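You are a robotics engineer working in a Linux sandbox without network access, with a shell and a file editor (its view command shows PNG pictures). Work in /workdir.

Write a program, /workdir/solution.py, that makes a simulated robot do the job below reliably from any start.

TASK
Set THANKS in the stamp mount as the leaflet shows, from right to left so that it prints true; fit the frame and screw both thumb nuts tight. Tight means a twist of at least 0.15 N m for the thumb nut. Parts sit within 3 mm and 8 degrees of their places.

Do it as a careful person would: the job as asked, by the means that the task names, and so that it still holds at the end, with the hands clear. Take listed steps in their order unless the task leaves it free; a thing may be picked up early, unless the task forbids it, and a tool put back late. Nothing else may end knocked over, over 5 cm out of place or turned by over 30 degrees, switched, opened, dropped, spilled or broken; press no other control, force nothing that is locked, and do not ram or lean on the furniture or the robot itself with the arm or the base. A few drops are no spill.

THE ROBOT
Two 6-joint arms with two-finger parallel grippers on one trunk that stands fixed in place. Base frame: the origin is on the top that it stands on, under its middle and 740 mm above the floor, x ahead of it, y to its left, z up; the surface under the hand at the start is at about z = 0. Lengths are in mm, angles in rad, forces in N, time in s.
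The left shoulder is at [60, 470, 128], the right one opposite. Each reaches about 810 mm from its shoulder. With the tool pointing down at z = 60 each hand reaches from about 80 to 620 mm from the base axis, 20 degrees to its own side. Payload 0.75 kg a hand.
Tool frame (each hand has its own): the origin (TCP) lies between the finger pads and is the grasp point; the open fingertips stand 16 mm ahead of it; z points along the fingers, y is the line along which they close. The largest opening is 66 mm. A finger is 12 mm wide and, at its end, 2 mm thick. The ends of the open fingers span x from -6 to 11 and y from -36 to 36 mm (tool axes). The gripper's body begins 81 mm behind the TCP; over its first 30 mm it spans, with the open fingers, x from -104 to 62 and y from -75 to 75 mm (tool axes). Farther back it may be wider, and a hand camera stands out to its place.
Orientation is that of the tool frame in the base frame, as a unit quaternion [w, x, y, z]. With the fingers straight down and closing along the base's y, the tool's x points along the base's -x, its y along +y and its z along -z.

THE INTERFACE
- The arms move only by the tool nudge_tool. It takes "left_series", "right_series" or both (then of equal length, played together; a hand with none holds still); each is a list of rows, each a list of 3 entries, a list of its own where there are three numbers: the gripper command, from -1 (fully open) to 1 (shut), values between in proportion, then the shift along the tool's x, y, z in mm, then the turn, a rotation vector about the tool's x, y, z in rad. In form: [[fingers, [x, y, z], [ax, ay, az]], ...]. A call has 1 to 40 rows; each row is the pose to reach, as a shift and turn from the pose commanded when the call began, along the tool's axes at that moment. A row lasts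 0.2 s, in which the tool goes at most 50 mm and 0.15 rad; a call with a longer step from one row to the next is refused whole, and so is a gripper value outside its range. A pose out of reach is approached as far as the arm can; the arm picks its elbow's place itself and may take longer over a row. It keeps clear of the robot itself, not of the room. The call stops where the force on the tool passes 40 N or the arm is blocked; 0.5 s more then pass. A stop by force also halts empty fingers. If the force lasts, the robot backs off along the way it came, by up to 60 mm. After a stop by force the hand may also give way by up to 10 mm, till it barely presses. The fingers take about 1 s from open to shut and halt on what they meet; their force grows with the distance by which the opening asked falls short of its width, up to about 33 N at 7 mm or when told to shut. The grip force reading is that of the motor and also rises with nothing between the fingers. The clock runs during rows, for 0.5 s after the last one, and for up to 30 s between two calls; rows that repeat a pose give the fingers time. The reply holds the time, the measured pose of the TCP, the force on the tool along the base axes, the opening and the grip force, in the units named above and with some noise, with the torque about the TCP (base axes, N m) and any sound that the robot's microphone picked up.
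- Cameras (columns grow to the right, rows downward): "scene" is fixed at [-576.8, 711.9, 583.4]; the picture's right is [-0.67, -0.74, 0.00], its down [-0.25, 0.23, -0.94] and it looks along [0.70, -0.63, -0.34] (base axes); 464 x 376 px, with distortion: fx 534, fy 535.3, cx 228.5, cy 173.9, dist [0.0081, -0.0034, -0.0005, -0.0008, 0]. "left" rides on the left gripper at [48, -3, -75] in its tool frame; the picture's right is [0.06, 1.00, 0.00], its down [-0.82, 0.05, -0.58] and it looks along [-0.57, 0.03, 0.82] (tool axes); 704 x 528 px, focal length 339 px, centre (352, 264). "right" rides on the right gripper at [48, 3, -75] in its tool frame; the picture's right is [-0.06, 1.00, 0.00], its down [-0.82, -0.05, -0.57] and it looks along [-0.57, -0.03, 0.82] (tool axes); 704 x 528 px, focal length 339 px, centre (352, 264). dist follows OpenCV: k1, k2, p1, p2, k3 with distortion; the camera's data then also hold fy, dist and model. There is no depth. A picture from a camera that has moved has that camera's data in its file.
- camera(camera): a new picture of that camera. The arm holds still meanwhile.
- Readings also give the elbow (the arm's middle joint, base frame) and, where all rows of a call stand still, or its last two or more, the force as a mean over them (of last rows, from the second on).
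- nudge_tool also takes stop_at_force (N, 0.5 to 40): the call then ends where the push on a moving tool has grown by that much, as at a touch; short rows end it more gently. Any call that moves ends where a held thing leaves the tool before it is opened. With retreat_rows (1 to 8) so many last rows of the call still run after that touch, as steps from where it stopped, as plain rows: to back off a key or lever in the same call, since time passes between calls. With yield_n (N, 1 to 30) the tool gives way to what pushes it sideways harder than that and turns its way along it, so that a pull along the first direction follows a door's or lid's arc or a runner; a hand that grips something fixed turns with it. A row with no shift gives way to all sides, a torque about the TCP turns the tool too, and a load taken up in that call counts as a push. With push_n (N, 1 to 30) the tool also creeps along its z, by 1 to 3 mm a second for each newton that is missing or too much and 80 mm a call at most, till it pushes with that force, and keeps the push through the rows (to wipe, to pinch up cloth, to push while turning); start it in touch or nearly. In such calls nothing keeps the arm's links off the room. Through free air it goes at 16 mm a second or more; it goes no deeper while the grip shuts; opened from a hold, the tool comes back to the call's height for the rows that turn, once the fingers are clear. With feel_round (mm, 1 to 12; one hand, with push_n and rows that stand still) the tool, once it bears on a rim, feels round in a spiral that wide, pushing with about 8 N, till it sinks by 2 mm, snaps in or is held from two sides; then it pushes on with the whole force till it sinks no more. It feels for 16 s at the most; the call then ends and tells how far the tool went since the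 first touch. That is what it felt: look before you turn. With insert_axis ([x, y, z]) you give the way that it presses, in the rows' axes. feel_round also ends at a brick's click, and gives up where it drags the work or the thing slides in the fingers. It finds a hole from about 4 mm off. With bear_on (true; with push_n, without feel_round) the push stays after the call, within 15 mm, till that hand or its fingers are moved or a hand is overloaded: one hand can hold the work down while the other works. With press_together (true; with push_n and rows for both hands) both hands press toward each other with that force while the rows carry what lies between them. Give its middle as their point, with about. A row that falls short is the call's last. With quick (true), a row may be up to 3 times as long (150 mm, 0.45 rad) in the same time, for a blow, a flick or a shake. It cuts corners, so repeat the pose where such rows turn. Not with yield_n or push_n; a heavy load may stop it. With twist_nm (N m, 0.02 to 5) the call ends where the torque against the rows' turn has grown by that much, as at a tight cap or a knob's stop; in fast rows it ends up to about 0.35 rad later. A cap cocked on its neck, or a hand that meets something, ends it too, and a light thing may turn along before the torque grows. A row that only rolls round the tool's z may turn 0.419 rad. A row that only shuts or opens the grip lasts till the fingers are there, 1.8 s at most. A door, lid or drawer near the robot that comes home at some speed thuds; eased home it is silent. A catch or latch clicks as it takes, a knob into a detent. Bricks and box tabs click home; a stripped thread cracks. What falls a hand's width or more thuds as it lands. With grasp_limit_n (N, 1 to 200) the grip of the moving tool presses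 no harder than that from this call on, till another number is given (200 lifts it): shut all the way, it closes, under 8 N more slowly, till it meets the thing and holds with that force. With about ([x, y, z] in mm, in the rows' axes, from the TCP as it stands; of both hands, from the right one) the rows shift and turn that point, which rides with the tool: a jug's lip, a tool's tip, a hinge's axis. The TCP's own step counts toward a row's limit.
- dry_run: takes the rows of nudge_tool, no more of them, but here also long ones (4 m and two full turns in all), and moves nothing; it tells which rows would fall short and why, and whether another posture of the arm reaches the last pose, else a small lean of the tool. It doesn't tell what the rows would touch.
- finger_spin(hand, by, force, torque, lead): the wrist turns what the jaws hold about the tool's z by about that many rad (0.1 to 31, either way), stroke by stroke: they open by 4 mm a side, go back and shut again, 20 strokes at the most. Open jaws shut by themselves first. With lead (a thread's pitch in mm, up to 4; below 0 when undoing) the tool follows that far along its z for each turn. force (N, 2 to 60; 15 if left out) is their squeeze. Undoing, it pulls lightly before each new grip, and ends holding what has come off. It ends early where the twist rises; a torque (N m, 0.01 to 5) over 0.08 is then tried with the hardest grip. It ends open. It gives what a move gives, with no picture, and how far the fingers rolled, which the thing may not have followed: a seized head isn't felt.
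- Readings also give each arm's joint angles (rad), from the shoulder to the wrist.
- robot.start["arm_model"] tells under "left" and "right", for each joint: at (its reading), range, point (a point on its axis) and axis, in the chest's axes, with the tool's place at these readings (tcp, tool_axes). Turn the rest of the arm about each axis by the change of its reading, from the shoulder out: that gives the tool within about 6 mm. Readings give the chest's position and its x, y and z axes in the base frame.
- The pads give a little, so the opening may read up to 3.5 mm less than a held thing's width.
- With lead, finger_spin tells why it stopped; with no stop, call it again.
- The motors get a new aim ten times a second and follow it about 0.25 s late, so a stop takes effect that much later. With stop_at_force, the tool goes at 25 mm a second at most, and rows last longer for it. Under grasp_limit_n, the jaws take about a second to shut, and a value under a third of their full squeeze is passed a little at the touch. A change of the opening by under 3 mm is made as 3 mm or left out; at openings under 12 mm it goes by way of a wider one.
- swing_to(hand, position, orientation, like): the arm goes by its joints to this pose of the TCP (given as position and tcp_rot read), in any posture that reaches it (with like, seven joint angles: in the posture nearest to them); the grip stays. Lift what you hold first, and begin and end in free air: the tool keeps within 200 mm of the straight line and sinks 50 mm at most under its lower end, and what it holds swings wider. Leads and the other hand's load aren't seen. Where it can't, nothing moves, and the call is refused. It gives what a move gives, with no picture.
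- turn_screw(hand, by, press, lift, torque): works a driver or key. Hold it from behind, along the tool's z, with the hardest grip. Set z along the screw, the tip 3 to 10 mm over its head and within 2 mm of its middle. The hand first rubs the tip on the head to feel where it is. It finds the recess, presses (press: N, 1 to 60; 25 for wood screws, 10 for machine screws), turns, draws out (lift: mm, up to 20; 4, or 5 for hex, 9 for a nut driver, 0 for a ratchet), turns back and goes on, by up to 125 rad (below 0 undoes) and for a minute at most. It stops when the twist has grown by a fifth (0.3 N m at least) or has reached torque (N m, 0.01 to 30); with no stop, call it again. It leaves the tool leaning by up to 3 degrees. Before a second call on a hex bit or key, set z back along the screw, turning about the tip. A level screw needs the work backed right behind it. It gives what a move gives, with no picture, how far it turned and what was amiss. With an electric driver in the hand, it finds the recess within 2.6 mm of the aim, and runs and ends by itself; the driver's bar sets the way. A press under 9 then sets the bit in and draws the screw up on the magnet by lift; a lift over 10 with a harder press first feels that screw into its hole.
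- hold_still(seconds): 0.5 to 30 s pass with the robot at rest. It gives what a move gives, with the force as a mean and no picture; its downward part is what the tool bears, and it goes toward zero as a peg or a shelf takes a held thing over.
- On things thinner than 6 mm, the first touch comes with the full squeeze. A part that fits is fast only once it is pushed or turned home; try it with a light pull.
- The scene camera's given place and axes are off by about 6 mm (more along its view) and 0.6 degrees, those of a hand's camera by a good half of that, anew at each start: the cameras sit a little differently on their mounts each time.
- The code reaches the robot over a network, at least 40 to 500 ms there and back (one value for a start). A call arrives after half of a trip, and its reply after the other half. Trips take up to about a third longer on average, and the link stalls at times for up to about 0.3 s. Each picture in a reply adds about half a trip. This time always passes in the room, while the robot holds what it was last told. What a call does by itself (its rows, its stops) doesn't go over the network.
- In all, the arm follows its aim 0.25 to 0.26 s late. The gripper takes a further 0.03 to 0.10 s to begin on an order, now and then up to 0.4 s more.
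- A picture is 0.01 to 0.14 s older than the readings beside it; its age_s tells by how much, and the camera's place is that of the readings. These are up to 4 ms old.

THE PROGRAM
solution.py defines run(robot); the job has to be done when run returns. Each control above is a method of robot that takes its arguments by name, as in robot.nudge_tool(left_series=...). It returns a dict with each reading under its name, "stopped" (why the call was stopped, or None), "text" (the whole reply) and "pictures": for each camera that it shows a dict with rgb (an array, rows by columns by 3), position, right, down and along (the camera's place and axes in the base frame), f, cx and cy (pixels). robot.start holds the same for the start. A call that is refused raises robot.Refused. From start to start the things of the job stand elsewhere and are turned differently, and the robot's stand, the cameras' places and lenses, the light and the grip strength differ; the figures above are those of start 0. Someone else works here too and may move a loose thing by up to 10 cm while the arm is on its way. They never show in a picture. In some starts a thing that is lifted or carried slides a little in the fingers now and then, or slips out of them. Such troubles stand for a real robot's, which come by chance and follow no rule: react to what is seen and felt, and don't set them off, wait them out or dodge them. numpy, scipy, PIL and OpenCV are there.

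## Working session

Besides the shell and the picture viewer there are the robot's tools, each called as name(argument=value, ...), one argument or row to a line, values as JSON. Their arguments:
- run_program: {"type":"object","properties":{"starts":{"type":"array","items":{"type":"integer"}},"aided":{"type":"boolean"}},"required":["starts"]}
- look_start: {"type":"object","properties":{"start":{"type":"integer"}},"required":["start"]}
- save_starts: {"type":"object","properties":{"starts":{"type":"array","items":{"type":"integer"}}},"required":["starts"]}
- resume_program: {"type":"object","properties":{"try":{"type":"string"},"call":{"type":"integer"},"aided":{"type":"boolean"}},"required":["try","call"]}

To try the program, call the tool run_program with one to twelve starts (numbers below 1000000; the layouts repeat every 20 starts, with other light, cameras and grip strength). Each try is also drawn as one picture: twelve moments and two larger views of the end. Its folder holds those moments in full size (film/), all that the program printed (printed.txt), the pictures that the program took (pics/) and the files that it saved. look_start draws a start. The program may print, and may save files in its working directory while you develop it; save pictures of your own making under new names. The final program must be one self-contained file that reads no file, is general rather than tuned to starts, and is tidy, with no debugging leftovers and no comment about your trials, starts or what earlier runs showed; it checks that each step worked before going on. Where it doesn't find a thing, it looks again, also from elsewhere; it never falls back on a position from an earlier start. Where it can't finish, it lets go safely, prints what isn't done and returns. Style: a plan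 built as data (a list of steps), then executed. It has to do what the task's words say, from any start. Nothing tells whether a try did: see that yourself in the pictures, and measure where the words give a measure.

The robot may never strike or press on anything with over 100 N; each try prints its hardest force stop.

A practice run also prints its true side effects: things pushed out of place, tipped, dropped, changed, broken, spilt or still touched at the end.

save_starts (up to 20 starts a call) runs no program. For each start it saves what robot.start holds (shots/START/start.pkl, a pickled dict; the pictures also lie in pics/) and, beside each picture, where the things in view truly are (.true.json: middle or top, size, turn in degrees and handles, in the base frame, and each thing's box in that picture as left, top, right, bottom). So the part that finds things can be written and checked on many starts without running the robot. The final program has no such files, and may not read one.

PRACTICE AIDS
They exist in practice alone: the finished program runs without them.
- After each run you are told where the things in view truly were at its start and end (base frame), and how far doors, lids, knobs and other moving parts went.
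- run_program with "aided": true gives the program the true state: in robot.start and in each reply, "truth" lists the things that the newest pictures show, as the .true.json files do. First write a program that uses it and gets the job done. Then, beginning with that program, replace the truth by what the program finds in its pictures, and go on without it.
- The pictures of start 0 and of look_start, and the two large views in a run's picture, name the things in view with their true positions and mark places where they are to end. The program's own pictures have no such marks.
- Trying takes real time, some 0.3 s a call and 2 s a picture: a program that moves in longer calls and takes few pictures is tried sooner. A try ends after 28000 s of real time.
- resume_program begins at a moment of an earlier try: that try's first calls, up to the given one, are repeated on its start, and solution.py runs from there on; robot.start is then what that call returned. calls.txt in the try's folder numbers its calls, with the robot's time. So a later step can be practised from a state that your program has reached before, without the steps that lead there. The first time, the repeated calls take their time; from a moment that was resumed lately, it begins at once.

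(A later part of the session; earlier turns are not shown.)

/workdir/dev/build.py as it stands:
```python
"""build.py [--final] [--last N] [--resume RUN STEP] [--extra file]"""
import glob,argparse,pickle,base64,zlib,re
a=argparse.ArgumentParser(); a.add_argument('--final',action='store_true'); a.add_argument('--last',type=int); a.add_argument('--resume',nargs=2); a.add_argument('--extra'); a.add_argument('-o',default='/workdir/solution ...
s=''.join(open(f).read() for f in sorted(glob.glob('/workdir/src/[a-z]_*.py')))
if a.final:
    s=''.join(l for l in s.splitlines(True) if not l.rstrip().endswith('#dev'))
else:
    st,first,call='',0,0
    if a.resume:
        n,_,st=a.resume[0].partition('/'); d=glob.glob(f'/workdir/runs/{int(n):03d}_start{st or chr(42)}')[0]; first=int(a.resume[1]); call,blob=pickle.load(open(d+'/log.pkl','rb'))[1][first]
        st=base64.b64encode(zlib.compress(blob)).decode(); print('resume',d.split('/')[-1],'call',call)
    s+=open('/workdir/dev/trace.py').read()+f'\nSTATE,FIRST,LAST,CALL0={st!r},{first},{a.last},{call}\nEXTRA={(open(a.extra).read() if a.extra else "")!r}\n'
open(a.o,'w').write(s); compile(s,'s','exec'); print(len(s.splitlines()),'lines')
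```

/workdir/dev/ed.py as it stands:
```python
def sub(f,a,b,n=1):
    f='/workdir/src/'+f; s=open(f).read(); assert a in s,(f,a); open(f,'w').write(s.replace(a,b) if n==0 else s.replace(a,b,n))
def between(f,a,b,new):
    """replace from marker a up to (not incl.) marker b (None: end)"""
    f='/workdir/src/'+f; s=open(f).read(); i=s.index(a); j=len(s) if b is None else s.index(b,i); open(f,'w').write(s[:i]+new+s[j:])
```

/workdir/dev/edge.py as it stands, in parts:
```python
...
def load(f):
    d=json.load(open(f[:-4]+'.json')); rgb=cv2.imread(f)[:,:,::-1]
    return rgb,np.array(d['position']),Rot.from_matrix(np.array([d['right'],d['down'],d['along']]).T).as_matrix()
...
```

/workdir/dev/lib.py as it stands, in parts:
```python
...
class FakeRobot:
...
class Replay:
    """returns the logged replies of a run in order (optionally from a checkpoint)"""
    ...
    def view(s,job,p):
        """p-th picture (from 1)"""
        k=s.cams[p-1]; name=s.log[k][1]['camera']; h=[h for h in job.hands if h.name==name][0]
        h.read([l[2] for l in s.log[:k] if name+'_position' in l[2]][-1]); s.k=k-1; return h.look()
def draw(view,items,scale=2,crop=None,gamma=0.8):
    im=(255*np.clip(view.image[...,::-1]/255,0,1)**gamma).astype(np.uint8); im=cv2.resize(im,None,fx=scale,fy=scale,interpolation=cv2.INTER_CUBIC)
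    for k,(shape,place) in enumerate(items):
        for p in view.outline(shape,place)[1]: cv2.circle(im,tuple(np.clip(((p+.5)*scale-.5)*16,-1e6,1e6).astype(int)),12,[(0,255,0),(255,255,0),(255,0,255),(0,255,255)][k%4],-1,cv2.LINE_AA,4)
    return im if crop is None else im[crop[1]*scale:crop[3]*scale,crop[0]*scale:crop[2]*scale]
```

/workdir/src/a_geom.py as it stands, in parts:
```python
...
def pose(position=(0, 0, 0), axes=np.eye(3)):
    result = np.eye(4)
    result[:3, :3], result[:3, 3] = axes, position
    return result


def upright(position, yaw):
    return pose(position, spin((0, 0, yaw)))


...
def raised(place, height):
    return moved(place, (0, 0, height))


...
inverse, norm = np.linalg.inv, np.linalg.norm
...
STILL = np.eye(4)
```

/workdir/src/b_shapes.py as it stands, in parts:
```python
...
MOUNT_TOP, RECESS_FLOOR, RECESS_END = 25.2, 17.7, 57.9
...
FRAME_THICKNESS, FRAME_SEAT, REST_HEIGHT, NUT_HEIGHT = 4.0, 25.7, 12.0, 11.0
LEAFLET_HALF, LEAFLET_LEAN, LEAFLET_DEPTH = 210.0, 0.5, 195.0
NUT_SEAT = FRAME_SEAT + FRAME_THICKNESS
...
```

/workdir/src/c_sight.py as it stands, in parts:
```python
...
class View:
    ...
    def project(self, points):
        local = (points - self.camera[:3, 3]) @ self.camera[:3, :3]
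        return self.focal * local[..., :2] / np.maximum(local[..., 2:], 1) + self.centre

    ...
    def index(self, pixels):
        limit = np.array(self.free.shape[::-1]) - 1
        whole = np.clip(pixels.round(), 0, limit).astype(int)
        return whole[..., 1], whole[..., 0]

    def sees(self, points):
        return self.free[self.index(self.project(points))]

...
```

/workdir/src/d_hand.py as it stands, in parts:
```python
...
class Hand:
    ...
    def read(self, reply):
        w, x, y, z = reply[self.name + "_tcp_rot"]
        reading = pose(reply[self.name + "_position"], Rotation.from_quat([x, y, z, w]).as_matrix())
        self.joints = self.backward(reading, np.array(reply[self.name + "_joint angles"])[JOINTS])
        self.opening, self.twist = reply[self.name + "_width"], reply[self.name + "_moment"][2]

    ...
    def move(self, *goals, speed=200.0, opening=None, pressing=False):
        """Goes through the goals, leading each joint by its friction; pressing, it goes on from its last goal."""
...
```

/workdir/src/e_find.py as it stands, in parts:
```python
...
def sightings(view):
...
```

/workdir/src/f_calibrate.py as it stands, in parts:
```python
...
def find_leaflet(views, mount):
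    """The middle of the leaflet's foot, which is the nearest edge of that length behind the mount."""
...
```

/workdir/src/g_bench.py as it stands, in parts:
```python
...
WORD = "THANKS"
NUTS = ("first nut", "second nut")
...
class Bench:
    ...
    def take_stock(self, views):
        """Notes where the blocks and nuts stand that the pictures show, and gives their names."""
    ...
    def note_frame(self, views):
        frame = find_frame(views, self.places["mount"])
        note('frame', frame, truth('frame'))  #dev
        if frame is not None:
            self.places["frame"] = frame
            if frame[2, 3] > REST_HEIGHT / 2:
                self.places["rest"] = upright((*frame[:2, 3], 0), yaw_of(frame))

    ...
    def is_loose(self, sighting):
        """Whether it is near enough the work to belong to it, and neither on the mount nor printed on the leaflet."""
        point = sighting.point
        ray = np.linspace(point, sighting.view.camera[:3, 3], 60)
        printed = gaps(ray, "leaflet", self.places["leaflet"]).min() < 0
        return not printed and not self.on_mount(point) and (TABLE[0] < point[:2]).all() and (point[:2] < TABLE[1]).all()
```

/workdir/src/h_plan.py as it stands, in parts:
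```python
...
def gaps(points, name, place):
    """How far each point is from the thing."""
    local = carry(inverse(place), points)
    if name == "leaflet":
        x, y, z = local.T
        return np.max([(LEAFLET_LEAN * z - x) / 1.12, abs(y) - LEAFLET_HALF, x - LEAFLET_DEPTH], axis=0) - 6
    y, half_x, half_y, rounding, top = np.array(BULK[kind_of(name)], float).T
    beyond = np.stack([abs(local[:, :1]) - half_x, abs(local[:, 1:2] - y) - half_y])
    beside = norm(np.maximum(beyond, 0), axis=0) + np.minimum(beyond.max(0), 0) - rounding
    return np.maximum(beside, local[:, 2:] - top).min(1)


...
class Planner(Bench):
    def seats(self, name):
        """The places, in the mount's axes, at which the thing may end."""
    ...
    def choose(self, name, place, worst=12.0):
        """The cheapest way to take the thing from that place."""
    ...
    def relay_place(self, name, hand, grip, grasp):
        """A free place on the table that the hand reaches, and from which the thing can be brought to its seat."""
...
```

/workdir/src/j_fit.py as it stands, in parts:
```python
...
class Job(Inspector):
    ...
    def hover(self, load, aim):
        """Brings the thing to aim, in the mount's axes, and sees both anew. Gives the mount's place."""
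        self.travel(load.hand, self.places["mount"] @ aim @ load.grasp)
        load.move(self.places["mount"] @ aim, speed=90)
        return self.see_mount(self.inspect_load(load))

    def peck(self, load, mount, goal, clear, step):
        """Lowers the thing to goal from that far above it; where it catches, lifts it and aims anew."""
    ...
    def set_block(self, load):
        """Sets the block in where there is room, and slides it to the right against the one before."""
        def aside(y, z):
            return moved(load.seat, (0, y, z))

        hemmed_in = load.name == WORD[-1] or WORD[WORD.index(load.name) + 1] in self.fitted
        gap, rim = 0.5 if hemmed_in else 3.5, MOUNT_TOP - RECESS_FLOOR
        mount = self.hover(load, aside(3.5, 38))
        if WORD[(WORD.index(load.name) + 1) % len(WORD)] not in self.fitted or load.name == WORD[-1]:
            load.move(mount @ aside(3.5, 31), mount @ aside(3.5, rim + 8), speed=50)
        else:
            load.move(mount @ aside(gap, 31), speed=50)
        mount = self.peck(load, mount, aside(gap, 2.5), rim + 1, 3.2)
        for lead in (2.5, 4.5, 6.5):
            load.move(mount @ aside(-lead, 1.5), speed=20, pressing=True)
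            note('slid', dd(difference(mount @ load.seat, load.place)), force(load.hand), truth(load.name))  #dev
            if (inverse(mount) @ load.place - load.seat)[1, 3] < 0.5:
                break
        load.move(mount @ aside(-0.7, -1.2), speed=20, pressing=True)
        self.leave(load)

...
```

```bash
cd /workdir; cat dev/t_leaf.py; python3 - <<'E'
exec(open('dev/ed.py').read())
sub('b_shapes.py','210.0, 0.5, 195.0','210.0, 0.565, 195.0')
sub('h_plan.py','(LEAFLET_LEAN * z - x) / 1.12','(LEAFLET_LEAN * z - x) / np.hypot(1, LEAFLET_LEAN)')
E
time python3 dev/t_leaf.py; ls runs | tail -20; nproc
```

```text
exec(open('/workdir/dev/lib.py').read())
ims=[]
for s in (2,3,4,5,6,7,8,9,10,11,13,14):
    R=Replay(f'18/{s}'); job=R.job(1); vs=[R.view(job,p) for p in range(1,14)]
    tr={(tuple(t['centre']),t['yaw']) for l in R.log for t in l[2].get('truth') or [] if t['name']=='leaflet' and t['centre'][1]<300}
    print(s,tr,end=' '); p=find_leaflet(vs,job.places['mount'])
    layers = [from_above(view, 0) for view in vs]
    d = np.min([np.where(seen, image.min(2), np.inf) for image, seen in layers], axis=0); d[np.isinf(d)]=0
    im=cv2.cvtColor(d.clip(0,255).astype(np.uint8),cv2.COLOR_GRAY2BGR)
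    if p is not None:
        for y in (-210,210): c=(carry(p,(0,y,0))[:2]-TABLE[0])/CELL; cv2.circle(im,(int(c[1]),int(c[0])),4,(0,0,255),1)
    ims.append(im[::-1,::-1][:220])
cv2.imwrite('/tmp/v.png',np.vstack([np.hstack(ims[i:i+3]) for i in range(0,12,3)]))
2 {((584.0, 17.0, 133.0), -91.0)} leaflet <492.0 16.0 0.0 y-1.7 t0.0,0.0> <491.6 3.4 -0.7 y-1.7 t0.6,-0.0> 122 0.99 
3 {((602.0, -64.0, 133.0), -96.0)} leaflet <510.0 -64.0 0.0 y-6.9 t0.0,0.0> <508.7 -60.7 3.6 y-7.2 t0.3,0.3> 109 1.00 
4 {((614.0, -79.0, 133.0), -89.0)} leaflet <518.0 -80.0 0.0 y0.3 t0.0,0.0> <515.4 -81.7 3.0 y0.3 t0.3,0.2> 97 1.00 
5 {((535.0, -140.0, 133.0), -89.0)} leaflet <446.0 -150.0 0.0 y1.4 t0.0,0.0> <445.1 -132.4 -0.1 y1.5 t0.0,0.1> 134 0.99 
6 {((613.0, -81.0, 133.0), -90.0)} leaflet <528.0 -90.0 0.0 y-0.3 t0.0,0.0> <520.5 -68.7 -0.0 y-0.5 t0.1,-0.0> 97 0.99 
7 {((621.0, -46.0, 133.0), -92.0), ((627.0, -46.0, 133.0), -90.0), ((628.0, -45.0, 133.0), -90.0), ((620.0, -46.0, 133.0), -92.0)} leaflet <538.0 -50.0 0.0 y-1.4 t0.0,0.0> <530.5 -56.7 -0.7 y-1.7 t0.6,-0.1> 96 0.99 
8 {((554.0, -70.0, 133.0), -87.0)} leaflet <464.0 -86.0 0.0 y3.1 t0.0,0.0> <464.7 -88.2 0.1 y3.0 t0.3,-0.0> 130 0.99 
9 {((616.0, -32.0, 133.0), -94.0)} leaflet <532.0 -26.0 0.0 y-3.8 t0.0,0.0> <524.1 -34.5 -1.1 y-3.5 t0.3,-0.1> 102 0.99 
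10 {((571.0, -201.0, 133.0), -89.0)} leaflet <484.0 -192.0 0.0 y1.4 t0.0,0.0> <483.9 -190.1 -0.8 y1.3 t0.3,0.1> 120 0.98 
11 {((624.0, -92.0, 133.0), -93.0)} leaflet <548.0 -84.0 0.0 y-2.4 t0.0,0.0> <539.7 -71.6 0.2 y-2.4 t0.0,-0.0> 115 0.99 
13 {((580.0, -72.0, 133.0), -90.0)} leaflet <484.0 -70.0 0.0 y0.0 t0.0,0.0> <484.6 -82.8 -0.7 y-0.3 t0.3,-0.1> 115 0.99 
14 {((601.0, -120.0, 133.0), -87.0)} leaflet <508.0 -142.0 0.0 y2.4 t0.0,0.0> <507.2 -145.8 0.2 y2.5 t0.2,0.0> 108 0.99 
012_start1
012_start8
013_start0
014_start0
015_start0
016_start0
017_start0
018_start10
018_start11
018_start13
018_start14
018_start2
018_start3
018_start4
018_start5
018_start6
018_start7
018_start8
018_start9
019_start30
2
real	1m6.700s
user	1m8.158s
sys	0m2.174s
```

```bash
cd /workdir; python3 - <<'E'
import json,glob
for s in range(20):
    T=set()
    for f in glob.glob(f'shots/{s}/pics/*.true.json'):
        for t in json.load(open(f))['things']:
            if t['name']=='leaflet': T.add((tuple(t['centre']),tuple(t['size']),t['yaw']))
    print(s,T)
E
```

```text
0 {((616.0, -20.0, 133.0), (420.0, 193.0, 265.0), -89.0)}
1 {((573.0, -132.0, 133.0), (420.0, 193.0, 265.0), -90.0)}
2 {((584.0, 17.0, 133.0), (420.0, 193.0, 265.0), -91.0)}
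3 {((602.0, -64.0, 133.0), (420.0, 193.0, 265.0), -96.0)}
4 set()
5 {((535.0, -140.0, 133.0), (420.0, 193.0, 265.0), -89.0)}
6 {((613.0, -81.0, 133.0), (420.0, 193.0, 265.0), -90.0)}
7 {((620.0, -46.0, 133.0), (420.0, 193.0, 265.0), -92.0)}
8 {((569.0, 490.0, 133.0), (420.0, 193.0, 265.0), -90.0)}
9 {((616.0, -32.0, 133.0), (420.0, 193.0, 265.0), -94.0)}
10 {((619.0, 540.0, 133.0), (420.0, 193.0, 265.0), -90.0)}
11 {((624.0, -92.0, 133.0), (420.0, 193.0, 265.0), -93.0)}
12 {((575.0, -215.0, 133.0), (420.0, 193.0, 265.0), -88.0)}
13 {((580.0, -72.0, 133.0), (420.0, 193.0, 265.0), -90.0)}
14 {((601.0, -120.0, 133.0), (420.0, 193.0, 265.0), -87.0)}
15 {((584.0, -239.0, 133.0), (420.0, 193.0, 265.0), -89.0)}
16 {((631.0, -37.0, 133.0), (420.0, 193.0, 265.0), -89.0)}
17 set()
18 {((612.0, -46.0, 133.0), (420.0, 193.0, 265.0), -91.0)}
19 {((606.0, -100.0, 133.0), (420.0, 193.0, 265.0), -91.0)}
```

View /tmp/v.png

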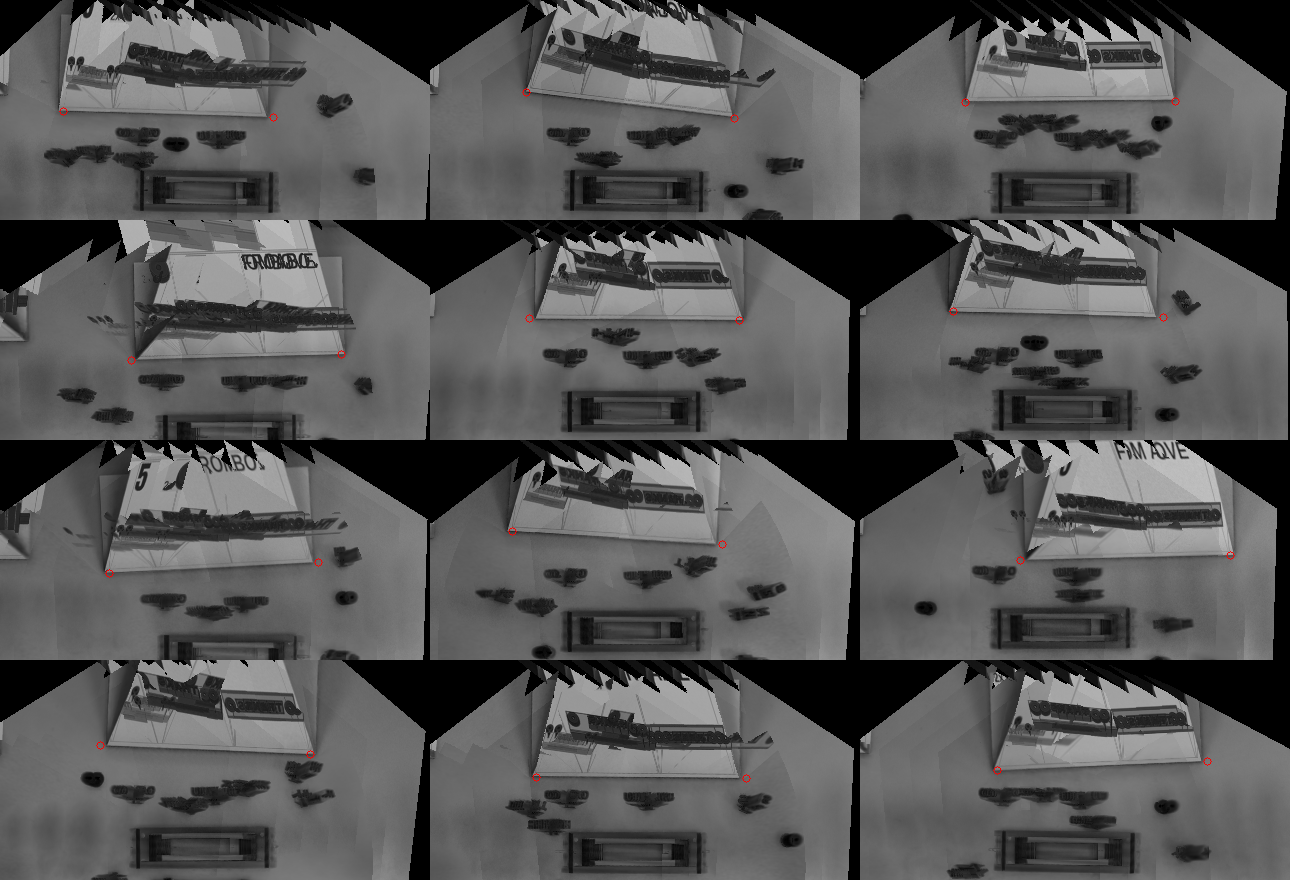

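```bash
cd /workdir; cat > dev/t_plan.py <<'E'
exec(open('/workdir/dev/lib.py').read())
import sys,time
LEAF={4:(614,-79,-89),8:(554,-70,-87),10:(571,-201,-89),17:(600,-170,-90)}
def layout(s):
    T={}
    for c in ['left','right','scene']:
        for t in json.load(open(f'shots/{s}/pics/000_{c}.true.json'))['things']: T[(t['name'],tuple(t['centre']))]=t
    for d in glob.glob(f'runs/*_start{s}/log.pkl')[-1:]:
        seen={k[0] for k in T if k[0]!='thumb nut'}
        for l in pickle.load(open(d,'rb'))[0][:45]:
            for t in l[2].get('truth') or []:
                if t['name'] not in seen and t['name']!='thumb nut': T[(t['name'],tuple(t['centre']))]=t; seen.add(t['name'])
    P={'pole':STILL}
    for t in T.values():
        n=t['name']; y=np.radians(t['yaw']); c=t['centre']
        if 'block' in n: P[n[7].upper()]=upright((*c[:2],0),y)
        if n=='thumb nut': P[NUTS[NUTS[0] in P]]=upright((*c[:2],0),0)
        if n=='metal frame': P['frame']=upright((*c[:2],12),y+np.pi/2); P['rest']=raised(P['frame'],-12)
        if n=='stamp mount': P['mount']=upright((*c[:2],0),0)
        if n=='leaflet' and c[1]<300: P['leaflet']=upright((*c[:2],0),y+np.pi/2)@pose((-92,0,0))
    if 'leaflet' not in P: c=LEAF[s]; P['leaflet']=upright((*c[:2],0),np.radians(c[2]+90))@pose((-92,0,0))
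    if 'mount' not in P:
        P['mount']=upright({8:(285,-120,0),17:(335,-170,0)}.get(s,(335,-70,0)),0)
    return P
if __name__=='__main__':
  for s in map(int,sys.argv[1:] or range(20)):
    job=Job(FakeRobot(pickle.load(open(f'shots/{s}/start.pkl','rb')))); job.places=layout(s); out=[]; t0=time.time()
    for name in (*WORD,'frame',*NUTS):
        if name not in job.places: out.append(name+':?'); continue
        m=job.choose(name,job.places[name]); d=lambda m:f"{m.hand.name[0]}{m.cost:.1f}"+(f"[{np.degrees(m.grip.grasp[2,1]):.0f},{np.degrees(m.grip.grasp[2,0]):.0f}]" if m.grip.grasp[2,2]>-.999 else '')
        if m.hand is None: out.append(name+':NOHAND'); continue
        o=f'{name[:5]}:{d(m)}'
        if m.seat is None:
            try:
                p=job.relay_place(name,m.hand,m.grip,m.grip.grasp); m=job.choose(name,p); o+=f'>({p[0,3]:.0f},{p[1,3]:.0f}){d(m)}'
            except Trouble as e: o+='>NONE'; m.seat=job.seats(name)[0]
        job.places[name]=job.places['mount']@m.seat; job.fitted[name]=m.seat; out.append(o)
    print(s,f'{time.time()-t0:.0f}s',' '.join(out),flush=True)
E
time python3 dev/t_plan.py
```

```text
0 1s T:r0.0 H:r0.8[0,9] A:r1.0[0,-15] N:r0.0 K:l0.3[0,-5] S:r0.0 frame:r0.0 first:r0.0 secon:r0.0
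1 0s T:r0.0 H:r0.0 A:r0.0 N:r0.0 K:l0.0 S:r0.9[0,9] frame:r0.0 first:l0.0 secon:r0.0
2 3s T:l1.2>(240,44)r0.0 H:r0.1 A:r0.0 N:r0.0 K:l0.5[0,-5] S:l0.0 frame:r0.0 first:r0.0 secon:r1.5[0,-5]>(240,8)r0.0Traceback (most recent call last):
  File "/workdir/dev/t_plan.py", line 27, in <module>
    job=Job(FakeRobot(pickle.load(open(f'shots/{s}/start.pkl','rb')))); job.places=layout(s); out=[]; t0=time.time()
                                                                                   ~~~~~~^^^
  File "/workdir/dev/t_plan.py", line 11, in layout
    for t in l[2].get('truth') or []:
             ^^^^^^^^
AttributeError: 'str' object has no attribute 'get'

real	0m6.145s
user	0m5.798s
sys	0m0.408s
```

```bash
cd /workdir; sed -i "s#runs/\*_start{s}/log.pkl#runs/01[28]_start{s}/log.pkl#" dev/t_plan.py; time python3 dev/t_plan.py
```

```text
0 1s T:r0.0 H:r0.8[0,9] A:r1.0[0,-15] N:r0.0 K:l0.3[0,-5] S:r0.0 frame:r0.0 first:r0.0 secon:r0.0
1 1s T:r0.0 H:r0.0 A:r0.0 N:r0.0 K:l0.0 S:r0.9[0,9] frame:r0.0 first:l0.0 secon:r0.0
2 3s T:l1.2>(240,44)r0.0 H:r0.1 A:r0.0 N:r0.0 K:l0.5[0,-5] S:l0.0 frame:r0.0 first:r0.0 secon:r1.5[0,-5]>(240,8)r0.0
3 1s T:l1.2>(144,68)r0.0 H:r0.0 A:r0.4 N:r0.0 K:r0.5[0,5] S:r0.0 frame:r0.0 first:r0.0 secon:r0.0
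4 0s T:r0.0 H:r0.1 A:r0.0 N:r0.4[0,5] K:r0.3 S:r1.1[0,15] frame:r0.1 first:l0.0 secon:r0.0
5 1s T:r0.0 H:r0.0 A:l1.2>(192,56)r0.0 N:r0.0 K:l0.9[0,9] S:r1.0[0,15] frame:r0.0 first:r0.0 secon:r0.0
6 1s T:r1.0[0,-15] H:r0.3 A:r0.7[0,-9] N:r0.0 K:r0.0 S:r0.0 frame:r0.0 first:r0.0 secon:r0.0
7 3s T:l1.2>(168,56)r0.0 H:r0.0 A:l1.0[0,-15] N:r1.6[0,5]>(240,-160)r0.0 K:r0.2 S:r0.0 frame:r0.0 first:r2.2[0,-15]>(240,-160)r0.0 secon:r0.0
8 1s T:r0.0 H:r0.4 A:r0.0 N:r1.5[0,5]>(192,20)r0.0 K:r0.0 S:r0.0 frame:r0.0 first:r0.0 secon:r0.0
9 1s T:r0.0 H:r0.0 A:l1.0[0,-15] N:r0.1 K:l0.6[0,5] S:r0.3 frame:r0.0 first:l0.0 secon:r0.0
10 1s T:r0.0 H:r0.0 A:l1.2>(168,56)r0.0 N:r0.0 K:r0.0 S:l4.7[-3,36]>(168,56)r0.0 frame:r0.0 first:l0.0 secon:r0.0
11 1s T:r0.3 H:r0.0 A:l1.0[0,-15] N:r0.0 K:r0.0 S:r0.0 frame:r0.0 first:l0.0 secon:r0.0
12 1s T:r0.0 H:r1.0[0,15] A:l1.2>(312,8)r0.0 N:r0.0 K:r0.0 S:r0.0 frame:r0.0 first:r0.0 secon:r0.0
13 2s T:l1.2>(192,56)r0.0 H:l1.2>(192,56)r0.0 A:l1.0[0,-15] N:r0.0 K:r0.1 S:r0.0 frame:r0.0 first:l0.0 secon:r0.0
14 1s T:l1.2>(240,44)r0.0 H:r0.0 A:r0.3[0,5] N:r0.0 K:r0.0 S:r0.1 frame:r0.0 first:r0.0 secon:r0.0
15 2s T:l1.2>(228,56)r0.0 H:r0.0 A:l1.2>(228,56)r0.0 N:r0.0 K:r0.2 S:r0.0 frame:r0.0 first:r0.0 secon:r0.0
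16 1s T:r0.0 H:r0.0 A:l1.0[0,-15] N:r0.0 K:l0.3[0,-5] S:r0.0 frame:r0.0 first:l0.0 secon:r0.0
17 3s T:r0.0 H:r0.1 A:r0.0 N:r0.0 K:r0.0 S:r0.0 frame:r0.0 first:l1.2>(240,44)r0.0 secon:r0.0
18 1s T:r0.0 H:r0.0 A:l1.0[0,-15] N:r0.1 K:l0.3[0,-5] S:r0.2 frame:r0.0 first:l0.0 secon:r0.0
19 1s T:r0.0 H:r0.0 A:l1.0[0,-15] N:r0.0 K:l0.3[0,-5] S:r0.6[0,5] frame:r0.0 first:r0.0 secon:r0.0
real	0m28.886s
user	0m28.775s
sys	0m0.188s
```

```bash
cd /workdir; python3 - <<'E'
exec(open('dev/ed.py').read())
between('j_fit.py','        hemmed_in = ','        for lead in (2.5','''        following = WORD[WORD.index(load.name) + 1:][:1]
        room, rim = 0.5 if following in self.fitted else 3.5, MOUNT_TOP - RECESS_FLOOR
        mount = self.hover(load, aside(room, 38))
        load.move(mount @ aside(room, 31), mount @ aside(room, rim + 8), speed=50)
        mount = self.peck(load, mount, aside(room if following else 0.5, 2.5), rim + 1, 3.2)
''')
sub('h_plan.py','abs(y) - LEAFLET_HALF,','abs(y) - LEAFLET_HALF - 8,')
E
cat > /tmp/t10.py <<'E'
exec(open('/workdir/dev/lib.py').read())
for s in (10,7):
    R=Replay(f'18/{s}'); job=R.job(1); vs=[R.view(job,p) for p in range(1,14)]
    job.places={'pole':STILL,'mount':job.places['mount']}
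    job.places['leaflet']=find_leaflet(vs,job.places['mount'])
    job.take_stock(vs); job.note_frame(vs)
    for n in WORD+'':
        m=job.choose(n,job.places[n]); print(n,m.cost,m.hand and m.hand.name)
E
python3 /tmp/t10.py
```

```text
leaflet <484.0 -192.0 0.0 y1.4 t0.0,0.0> <483.9 -190.1 -0.8 y1.3 t0.3,0.1> 120 0.98 
found N <347.9 -274.9 0.0 y100.0 t0.0,0.0> 0.88 []
found T <261.1 -361.1 0.0 y-125.0 t0.0,0.0> 0.89 []
found A <228.0 153.0 0.0 y115.0 t0.0,0.0> 0.88 []
found H <403.0 -97.5 0.0 y5.0 t0.0,0.0> 0.88 []
found U <441.5 -93.7 0.0 y-85.0 t0.0,0.0> 0.86 []
found first nut <380.7 201.7 -0.0 y-0.0 t-0.1,0.1> 0.65 []
found O <444.8 62.2 0.0 y80.0 t0.0,0.0> 0.87 []
found second nut <273.1 -257.2 -0.0 y-0.0 t0.0,-0.1> 0.65 []
found K <121.3 12.3 0.0 y20.0 t0.0,0.0> 0.86 []
frame <221.8 -83.7 12.3 y-2.5 t0.4,0.3> []
T 0.0 right
H 0.04431216184815412 right
A 1.2 left
N 0.0 right
K 0.0 rightTraceback (most recent call last):
  File "/tmp/t10.py", line 8, in <module>
    m=job.choose(n,job.places[n]); print(n,m.cost,m.hand and m.hand.name)
                   ~~~~~~~~~~^^^
KeyError: 'S'
```

```bash
cd /workdir; cat > /tmp/t10.py <<'E'
exec(open('/workdir/dev/lib.py').read())
R=Replay('18/10'); job=R.job(1); print(len(R.cams)); vs=[R.view(job,p) for p in range(1,14)]
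P=np.array([615,65,28.]); ims=[]
for k,v in enumerate(vs):
    px=v.project(P); print(k+1,v.hand.name,px,v.sees(P[None]),norm(P-v.camera[:3,3]),[(s.kind,round(s.scores[s.kind],2),s.point.round()) for s in sightings(v) if norm(s.point-P)<60])
ims=[draw(v,[],1) for v in vs[:4]]
cv2.imwrite('/tmp/v.png',np.vstack([np.hstack(ims[:2]),np.hstack(ims[2:])]))
E
python3 /tmp/t10.py
```

```text
55
1 left [615.86 322.43] [False] 499.3411029135535 []
2 left [642.36 285.22] [False] 467.97345930959926 []
3 left [677.78 240.41] [ True] 441.95867894687666 []
4 left [720.51 178.93] [False] 421.4848415833815 []
5 left [773.71 100.32] [False] 409.4757492928254 []
6 right [186.7  429.08] [False] 682.6662849308469 []
7 right [173.35 409.44] [False] 638.7433496753895 []
8 right [158.68 389.29] [False] 596.4593940785164 []
9 right [138.63 365.44] [False] 557.7043793464611 []
10 right [117.83 339.97] [False] 521.3040409732042 []
11 right [ 94.81 308.93] [False] 489.10506002743426 []
12 right [ 67.68 272.53] [False] 461.09377374394785 []
13 right [ 34.81 225.94] [ True] 437.58243847590137 [('S', np.float32(0.96), array([621.,  68.,  28.]))]
```

View /tmp/v.png

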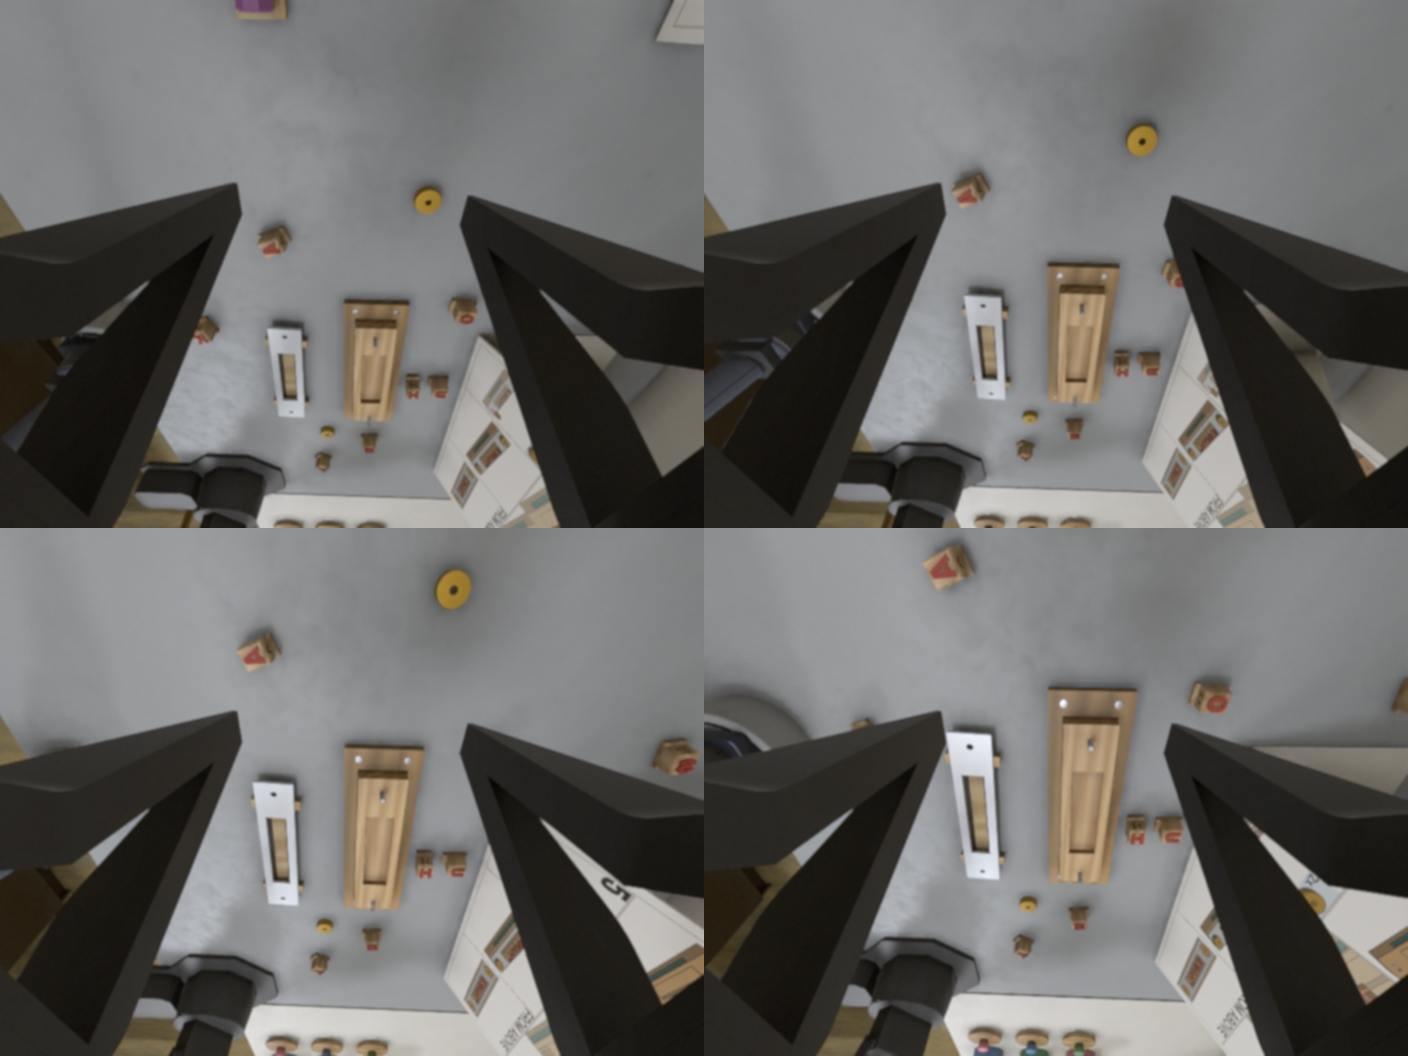

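```bash
cd /workdir; python3 - <<'E'
exec(open('dev/ed.py').read())
sub('g_bench.py','self.places["leaflet"]).min() < 0','self.places["leaflet"]).min() < -16')
E
cat > /tmp/t10.py <<'E'
exec(open('/workdir/dev/lib.py').read())
for s in (10,7,5,8):
    R=Replay(f'18/{s}'); job=R.job(1); vs=[R.view(job,p) for p in range(1,14)]
    job.places={'pole':STILL,'mount':job.places['mount']}
    job.places['leaflet']=find_leaflet(vs,job.places['mount'])
    print([(x.kind,x.point.round().tolist()) for v in vs for x in sightings(v) if job.is_loose(x) and x.point[0]>job.places['leaflet'][0,3]-20])
E
python3 /tmp/t10.py; python3 dev/build.py
```

```text
leaflet <484.0 -192.0 0.0 y1.4 t0.0,0.0> <483.9 -190.1 -0.8 y1.3 t0.3,0.1> 120 0.98 
[('S', [621.0, 68.0, 28.0])]
leaflet <538.0 -50.0 0.0 y-1.4 t0.0,0.0> <530.5 -56.7 -0.7 y-1.7 t0.6,-0.1> 96 0.99 
[('N', [544.0, -310.0, 28.0]), ('N', [544.0, -310.0, 28.0]), ('N', [544.0, -310.0, 28.0])]
leaflet <446.0 -150.0 0.0 y1.4 t0.0,0.0> <445.1 -132.4 -0.1 y1.5 t0.0,0.1> 134 0.99 
[]
leaflet <464.0 -86.0 0.0 y3.1 t0.0,0.0> <464.7 -88.2 0.1 y3.0 t0.3,-0.0> 130 0.99 
[('H', [479.0, -347.0, 28.0]), ('H', [479.0, -346.0, 28.0])]
1600 lines
```

run_program(
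  starts=[2,10],
  aided=true,
)

```text
start 2: the program ran to its end; ended at 1270 s after 609 calls; force stops 0; side effects: none; picture: runs/020_start2/film.png
truly, at the start (base frame, mm): letter t block middle [405.0, 144.0, 14.0], turned 99.0 degrees; letter h block middle [502.0, -311.0, 14.0], turned 65.0 degrees; letter a block middle [164.0, 9.0, 14.0], turned 142.0 degrees; letter n block middle [368.0, -383.0, 14.0], turned -108.0 degrees; letter k block middle [392.0, 64.0, 14.0], turned 54.0 degrees; letter s block middle [397.0, 203.0, 14.0], turned 45.0 degrees; metal frame middle [241.0, -117.0, 14.0], turned -90.0 degrees; thumb nut middle [155.0, 70.0, 6.0], turned 95.0 degrees; thumb nut middle [427.0, -10.0, 6.0], turned 83.0 degrees; stamp mount middle [335.0, -70.0, 20.0], turned -90.0 degrees; letter u block middle [435.0, -96.0, 14.0], turned -87.0 degrees; letter o block middle [439.0, 60.0, 14.0], turned -94.0 degrees; frame rest middle [241.0, -117.0, 6.0], turned -90.0 degrees; leaflet middle [584.0, 17.0, 133.0], turned -91.0 degrees; wooden rod middle [238.0, 436.0, 20.0], turned 90.0 degrees; rod rest middle [238.0, 433.0, 11.0], turned -90.0 degrees
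truly, at the end (base frame, mm): letter t block middle [334.0, -118.0, 32.0], turned -91.0 degrees; letter h block middle [335.0, -99.0, 32.0], turned -91.0 degrees; letter a block middle [335.0, -80.0, 32.0], turned -91.0 degrees; letter n block middle [335.0, -61.0, 32.0], turned 89.0 degrees; letter k block middle [336.0, -42.0, 32.0], turned -90.0 degrees; letter s block middle [336.0, -22.0, 32.0], turned -91.0 degrees; metal frame middle [335.0, -70.0, 28.0], turned 90.0 degrees; thumb nut middle [336.0, 23.0, 35.0], turned 174.0 degrees; thumb nut middle [334.0, -161.0, 35.0], turned 86.0 degrees; wooden rod middle [238.0, 436.0, 20.0], turned 90.0 degrees; rod rest middle [238.0, 433.0, 11.0], turned -90.0 degrees; frame rest middle [241.0, -117.0, 6.0], turned -90.0 degrees; stamp mount middle [335.0, -69.0, 20.0], turned -91.0 degrees; letter u block middle [435.0, -96.0, 14.0], turned -87.0 degrees; letter o block middle [439.0, 60.0, 14.0], turned -94.0 degrees
fit first nut: the right hand did not get through its move: stopped in row 6 (right hand): the held thing left the tool; the commanded pose is now the measured one
The first nut is tight: the wrist read 0.30 and 0.29 N m.
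tighten second nut: not seen at its seat: second nut
tighten second nut: not seen at its seat: second nut
tighten second nut: not seen at its seat: second nut
tighten second nut: not seen at its seat: second nut
tighten second nut: not seen at its seat: second nut
Not done: tighten second nut; check T H A N K S frame first nut second nut.

start 10: the program ran to its end; ended at 1597 s after 727 calls; force stops 0; side effects: none; picture: runs/020_start10/film.png
truly, at the start (base frame, mm): letter t block middle [253.0, -362.0, 14.0], turned -126.0 degrees; letter h block middle [396.0, -100.0, 14.0], turned 3.0 degrees; letter a block middle [223.0, 152.0, 14.0], turned 112.0 degrees; letter n block middle [340.0, -277.0, 14.0], turned 98.0 degrees; letter k block middle [115.0, 12.0, 14.0], turned 20.0 degrees; metal frame middle [214.0, -85.0, 14.0], turned -93.0 degrees; thumb nut middle [376.0, 200.0, 6.0], turned -165.0 degrees; thumb nut middle [265.0, -259.0, 6.0], turned 41.0 degrees; red ribbon spool middle [442.0, 488.0, 42.0], turned 0.0 degrees; yellow ribbon spool middle [442.0, 436.0, 42.0], turned 0.0 degrees; blue ribbon spool middle [442.0, 540.0, 42.0], turned 0.0 degrees; green ribbon spool middle [442.0, 592.0, 42.0], turned 0.0 degrees; dispenser cradle middle [335.0, 540.0, 29.0], turned -90.0 degrees; spool rest middle [442.0, 540.0, 18.0], turned -90.0 degrees; leaflet middle [619.0, 540.0, 133.0], turned -90.0 degrees; orange ribbon spool middle [442.0, 644.0, 42.0], turned 0.0 degrees
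truly, at the end (base frame, mm): letter t block middle [334.0, -118.0, 32.0], turned -91.0 degrees; letter h block middle [334.0, -99.0, 32.0], turned -91.0 degrees; letter a block middle [334.0, -80.0, 32.0], turned -91.0 degrees; letter n block middle [335.0, -61.0, 32.0], turned -91.0 degrees; letter k block middle [335.0, -42.0, 32.0], turned -91.0 degrees; letter s block middle [335.0, -23.0, 32.0], turned -91.0 degrees; metal frame middle [335.0, -69.0, 28.0], turned 89.0 degrees; thumb nut middle [336.0, 23.0, 35.0], turned 89.0 degrees; thumb nut middle [334.0, -161.0, 35.0], turned 112.0 degrees; wooden rod middle [238.0, 436.0, 20.0], turned 90.0 degrees; rod rest middle [238.0, 433.0, 11.0], turned -90.0 degrees; yellow ribbon spool middle [442.0, 436.0, 42.0], turned 0.0 degrees; dispenser cradle middle [335.0, 540.0, 29.0], turned -90.0 degrees; frame rest middle [214.0, -85.0, 6.0], turned -93.0 degrees; stamp mount middle [335.0, -69.0, 20.0], turned -91.0 degrees; spool rest middle [442.0, 540.0, 18.0], turned -90.0 degrees
fit first nut: the left hand did not get through its move: it fell short
The first nut is tight: the wrist read 0.32 and 0.29 N m.
The second nut is tight: the wrist read 0.32 and 0.34 N m.
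check T H A N K S frame first nut second nut: not seen at its seat: first nut
tighten first nut: not seen at its seat: first nut
tighten first nut: not seen at its seat: first nut
The first nut is tight: the wrist read 0.25 and 0.32 N m.
THANKS is set, the frame is on and both nuts are tight.
```

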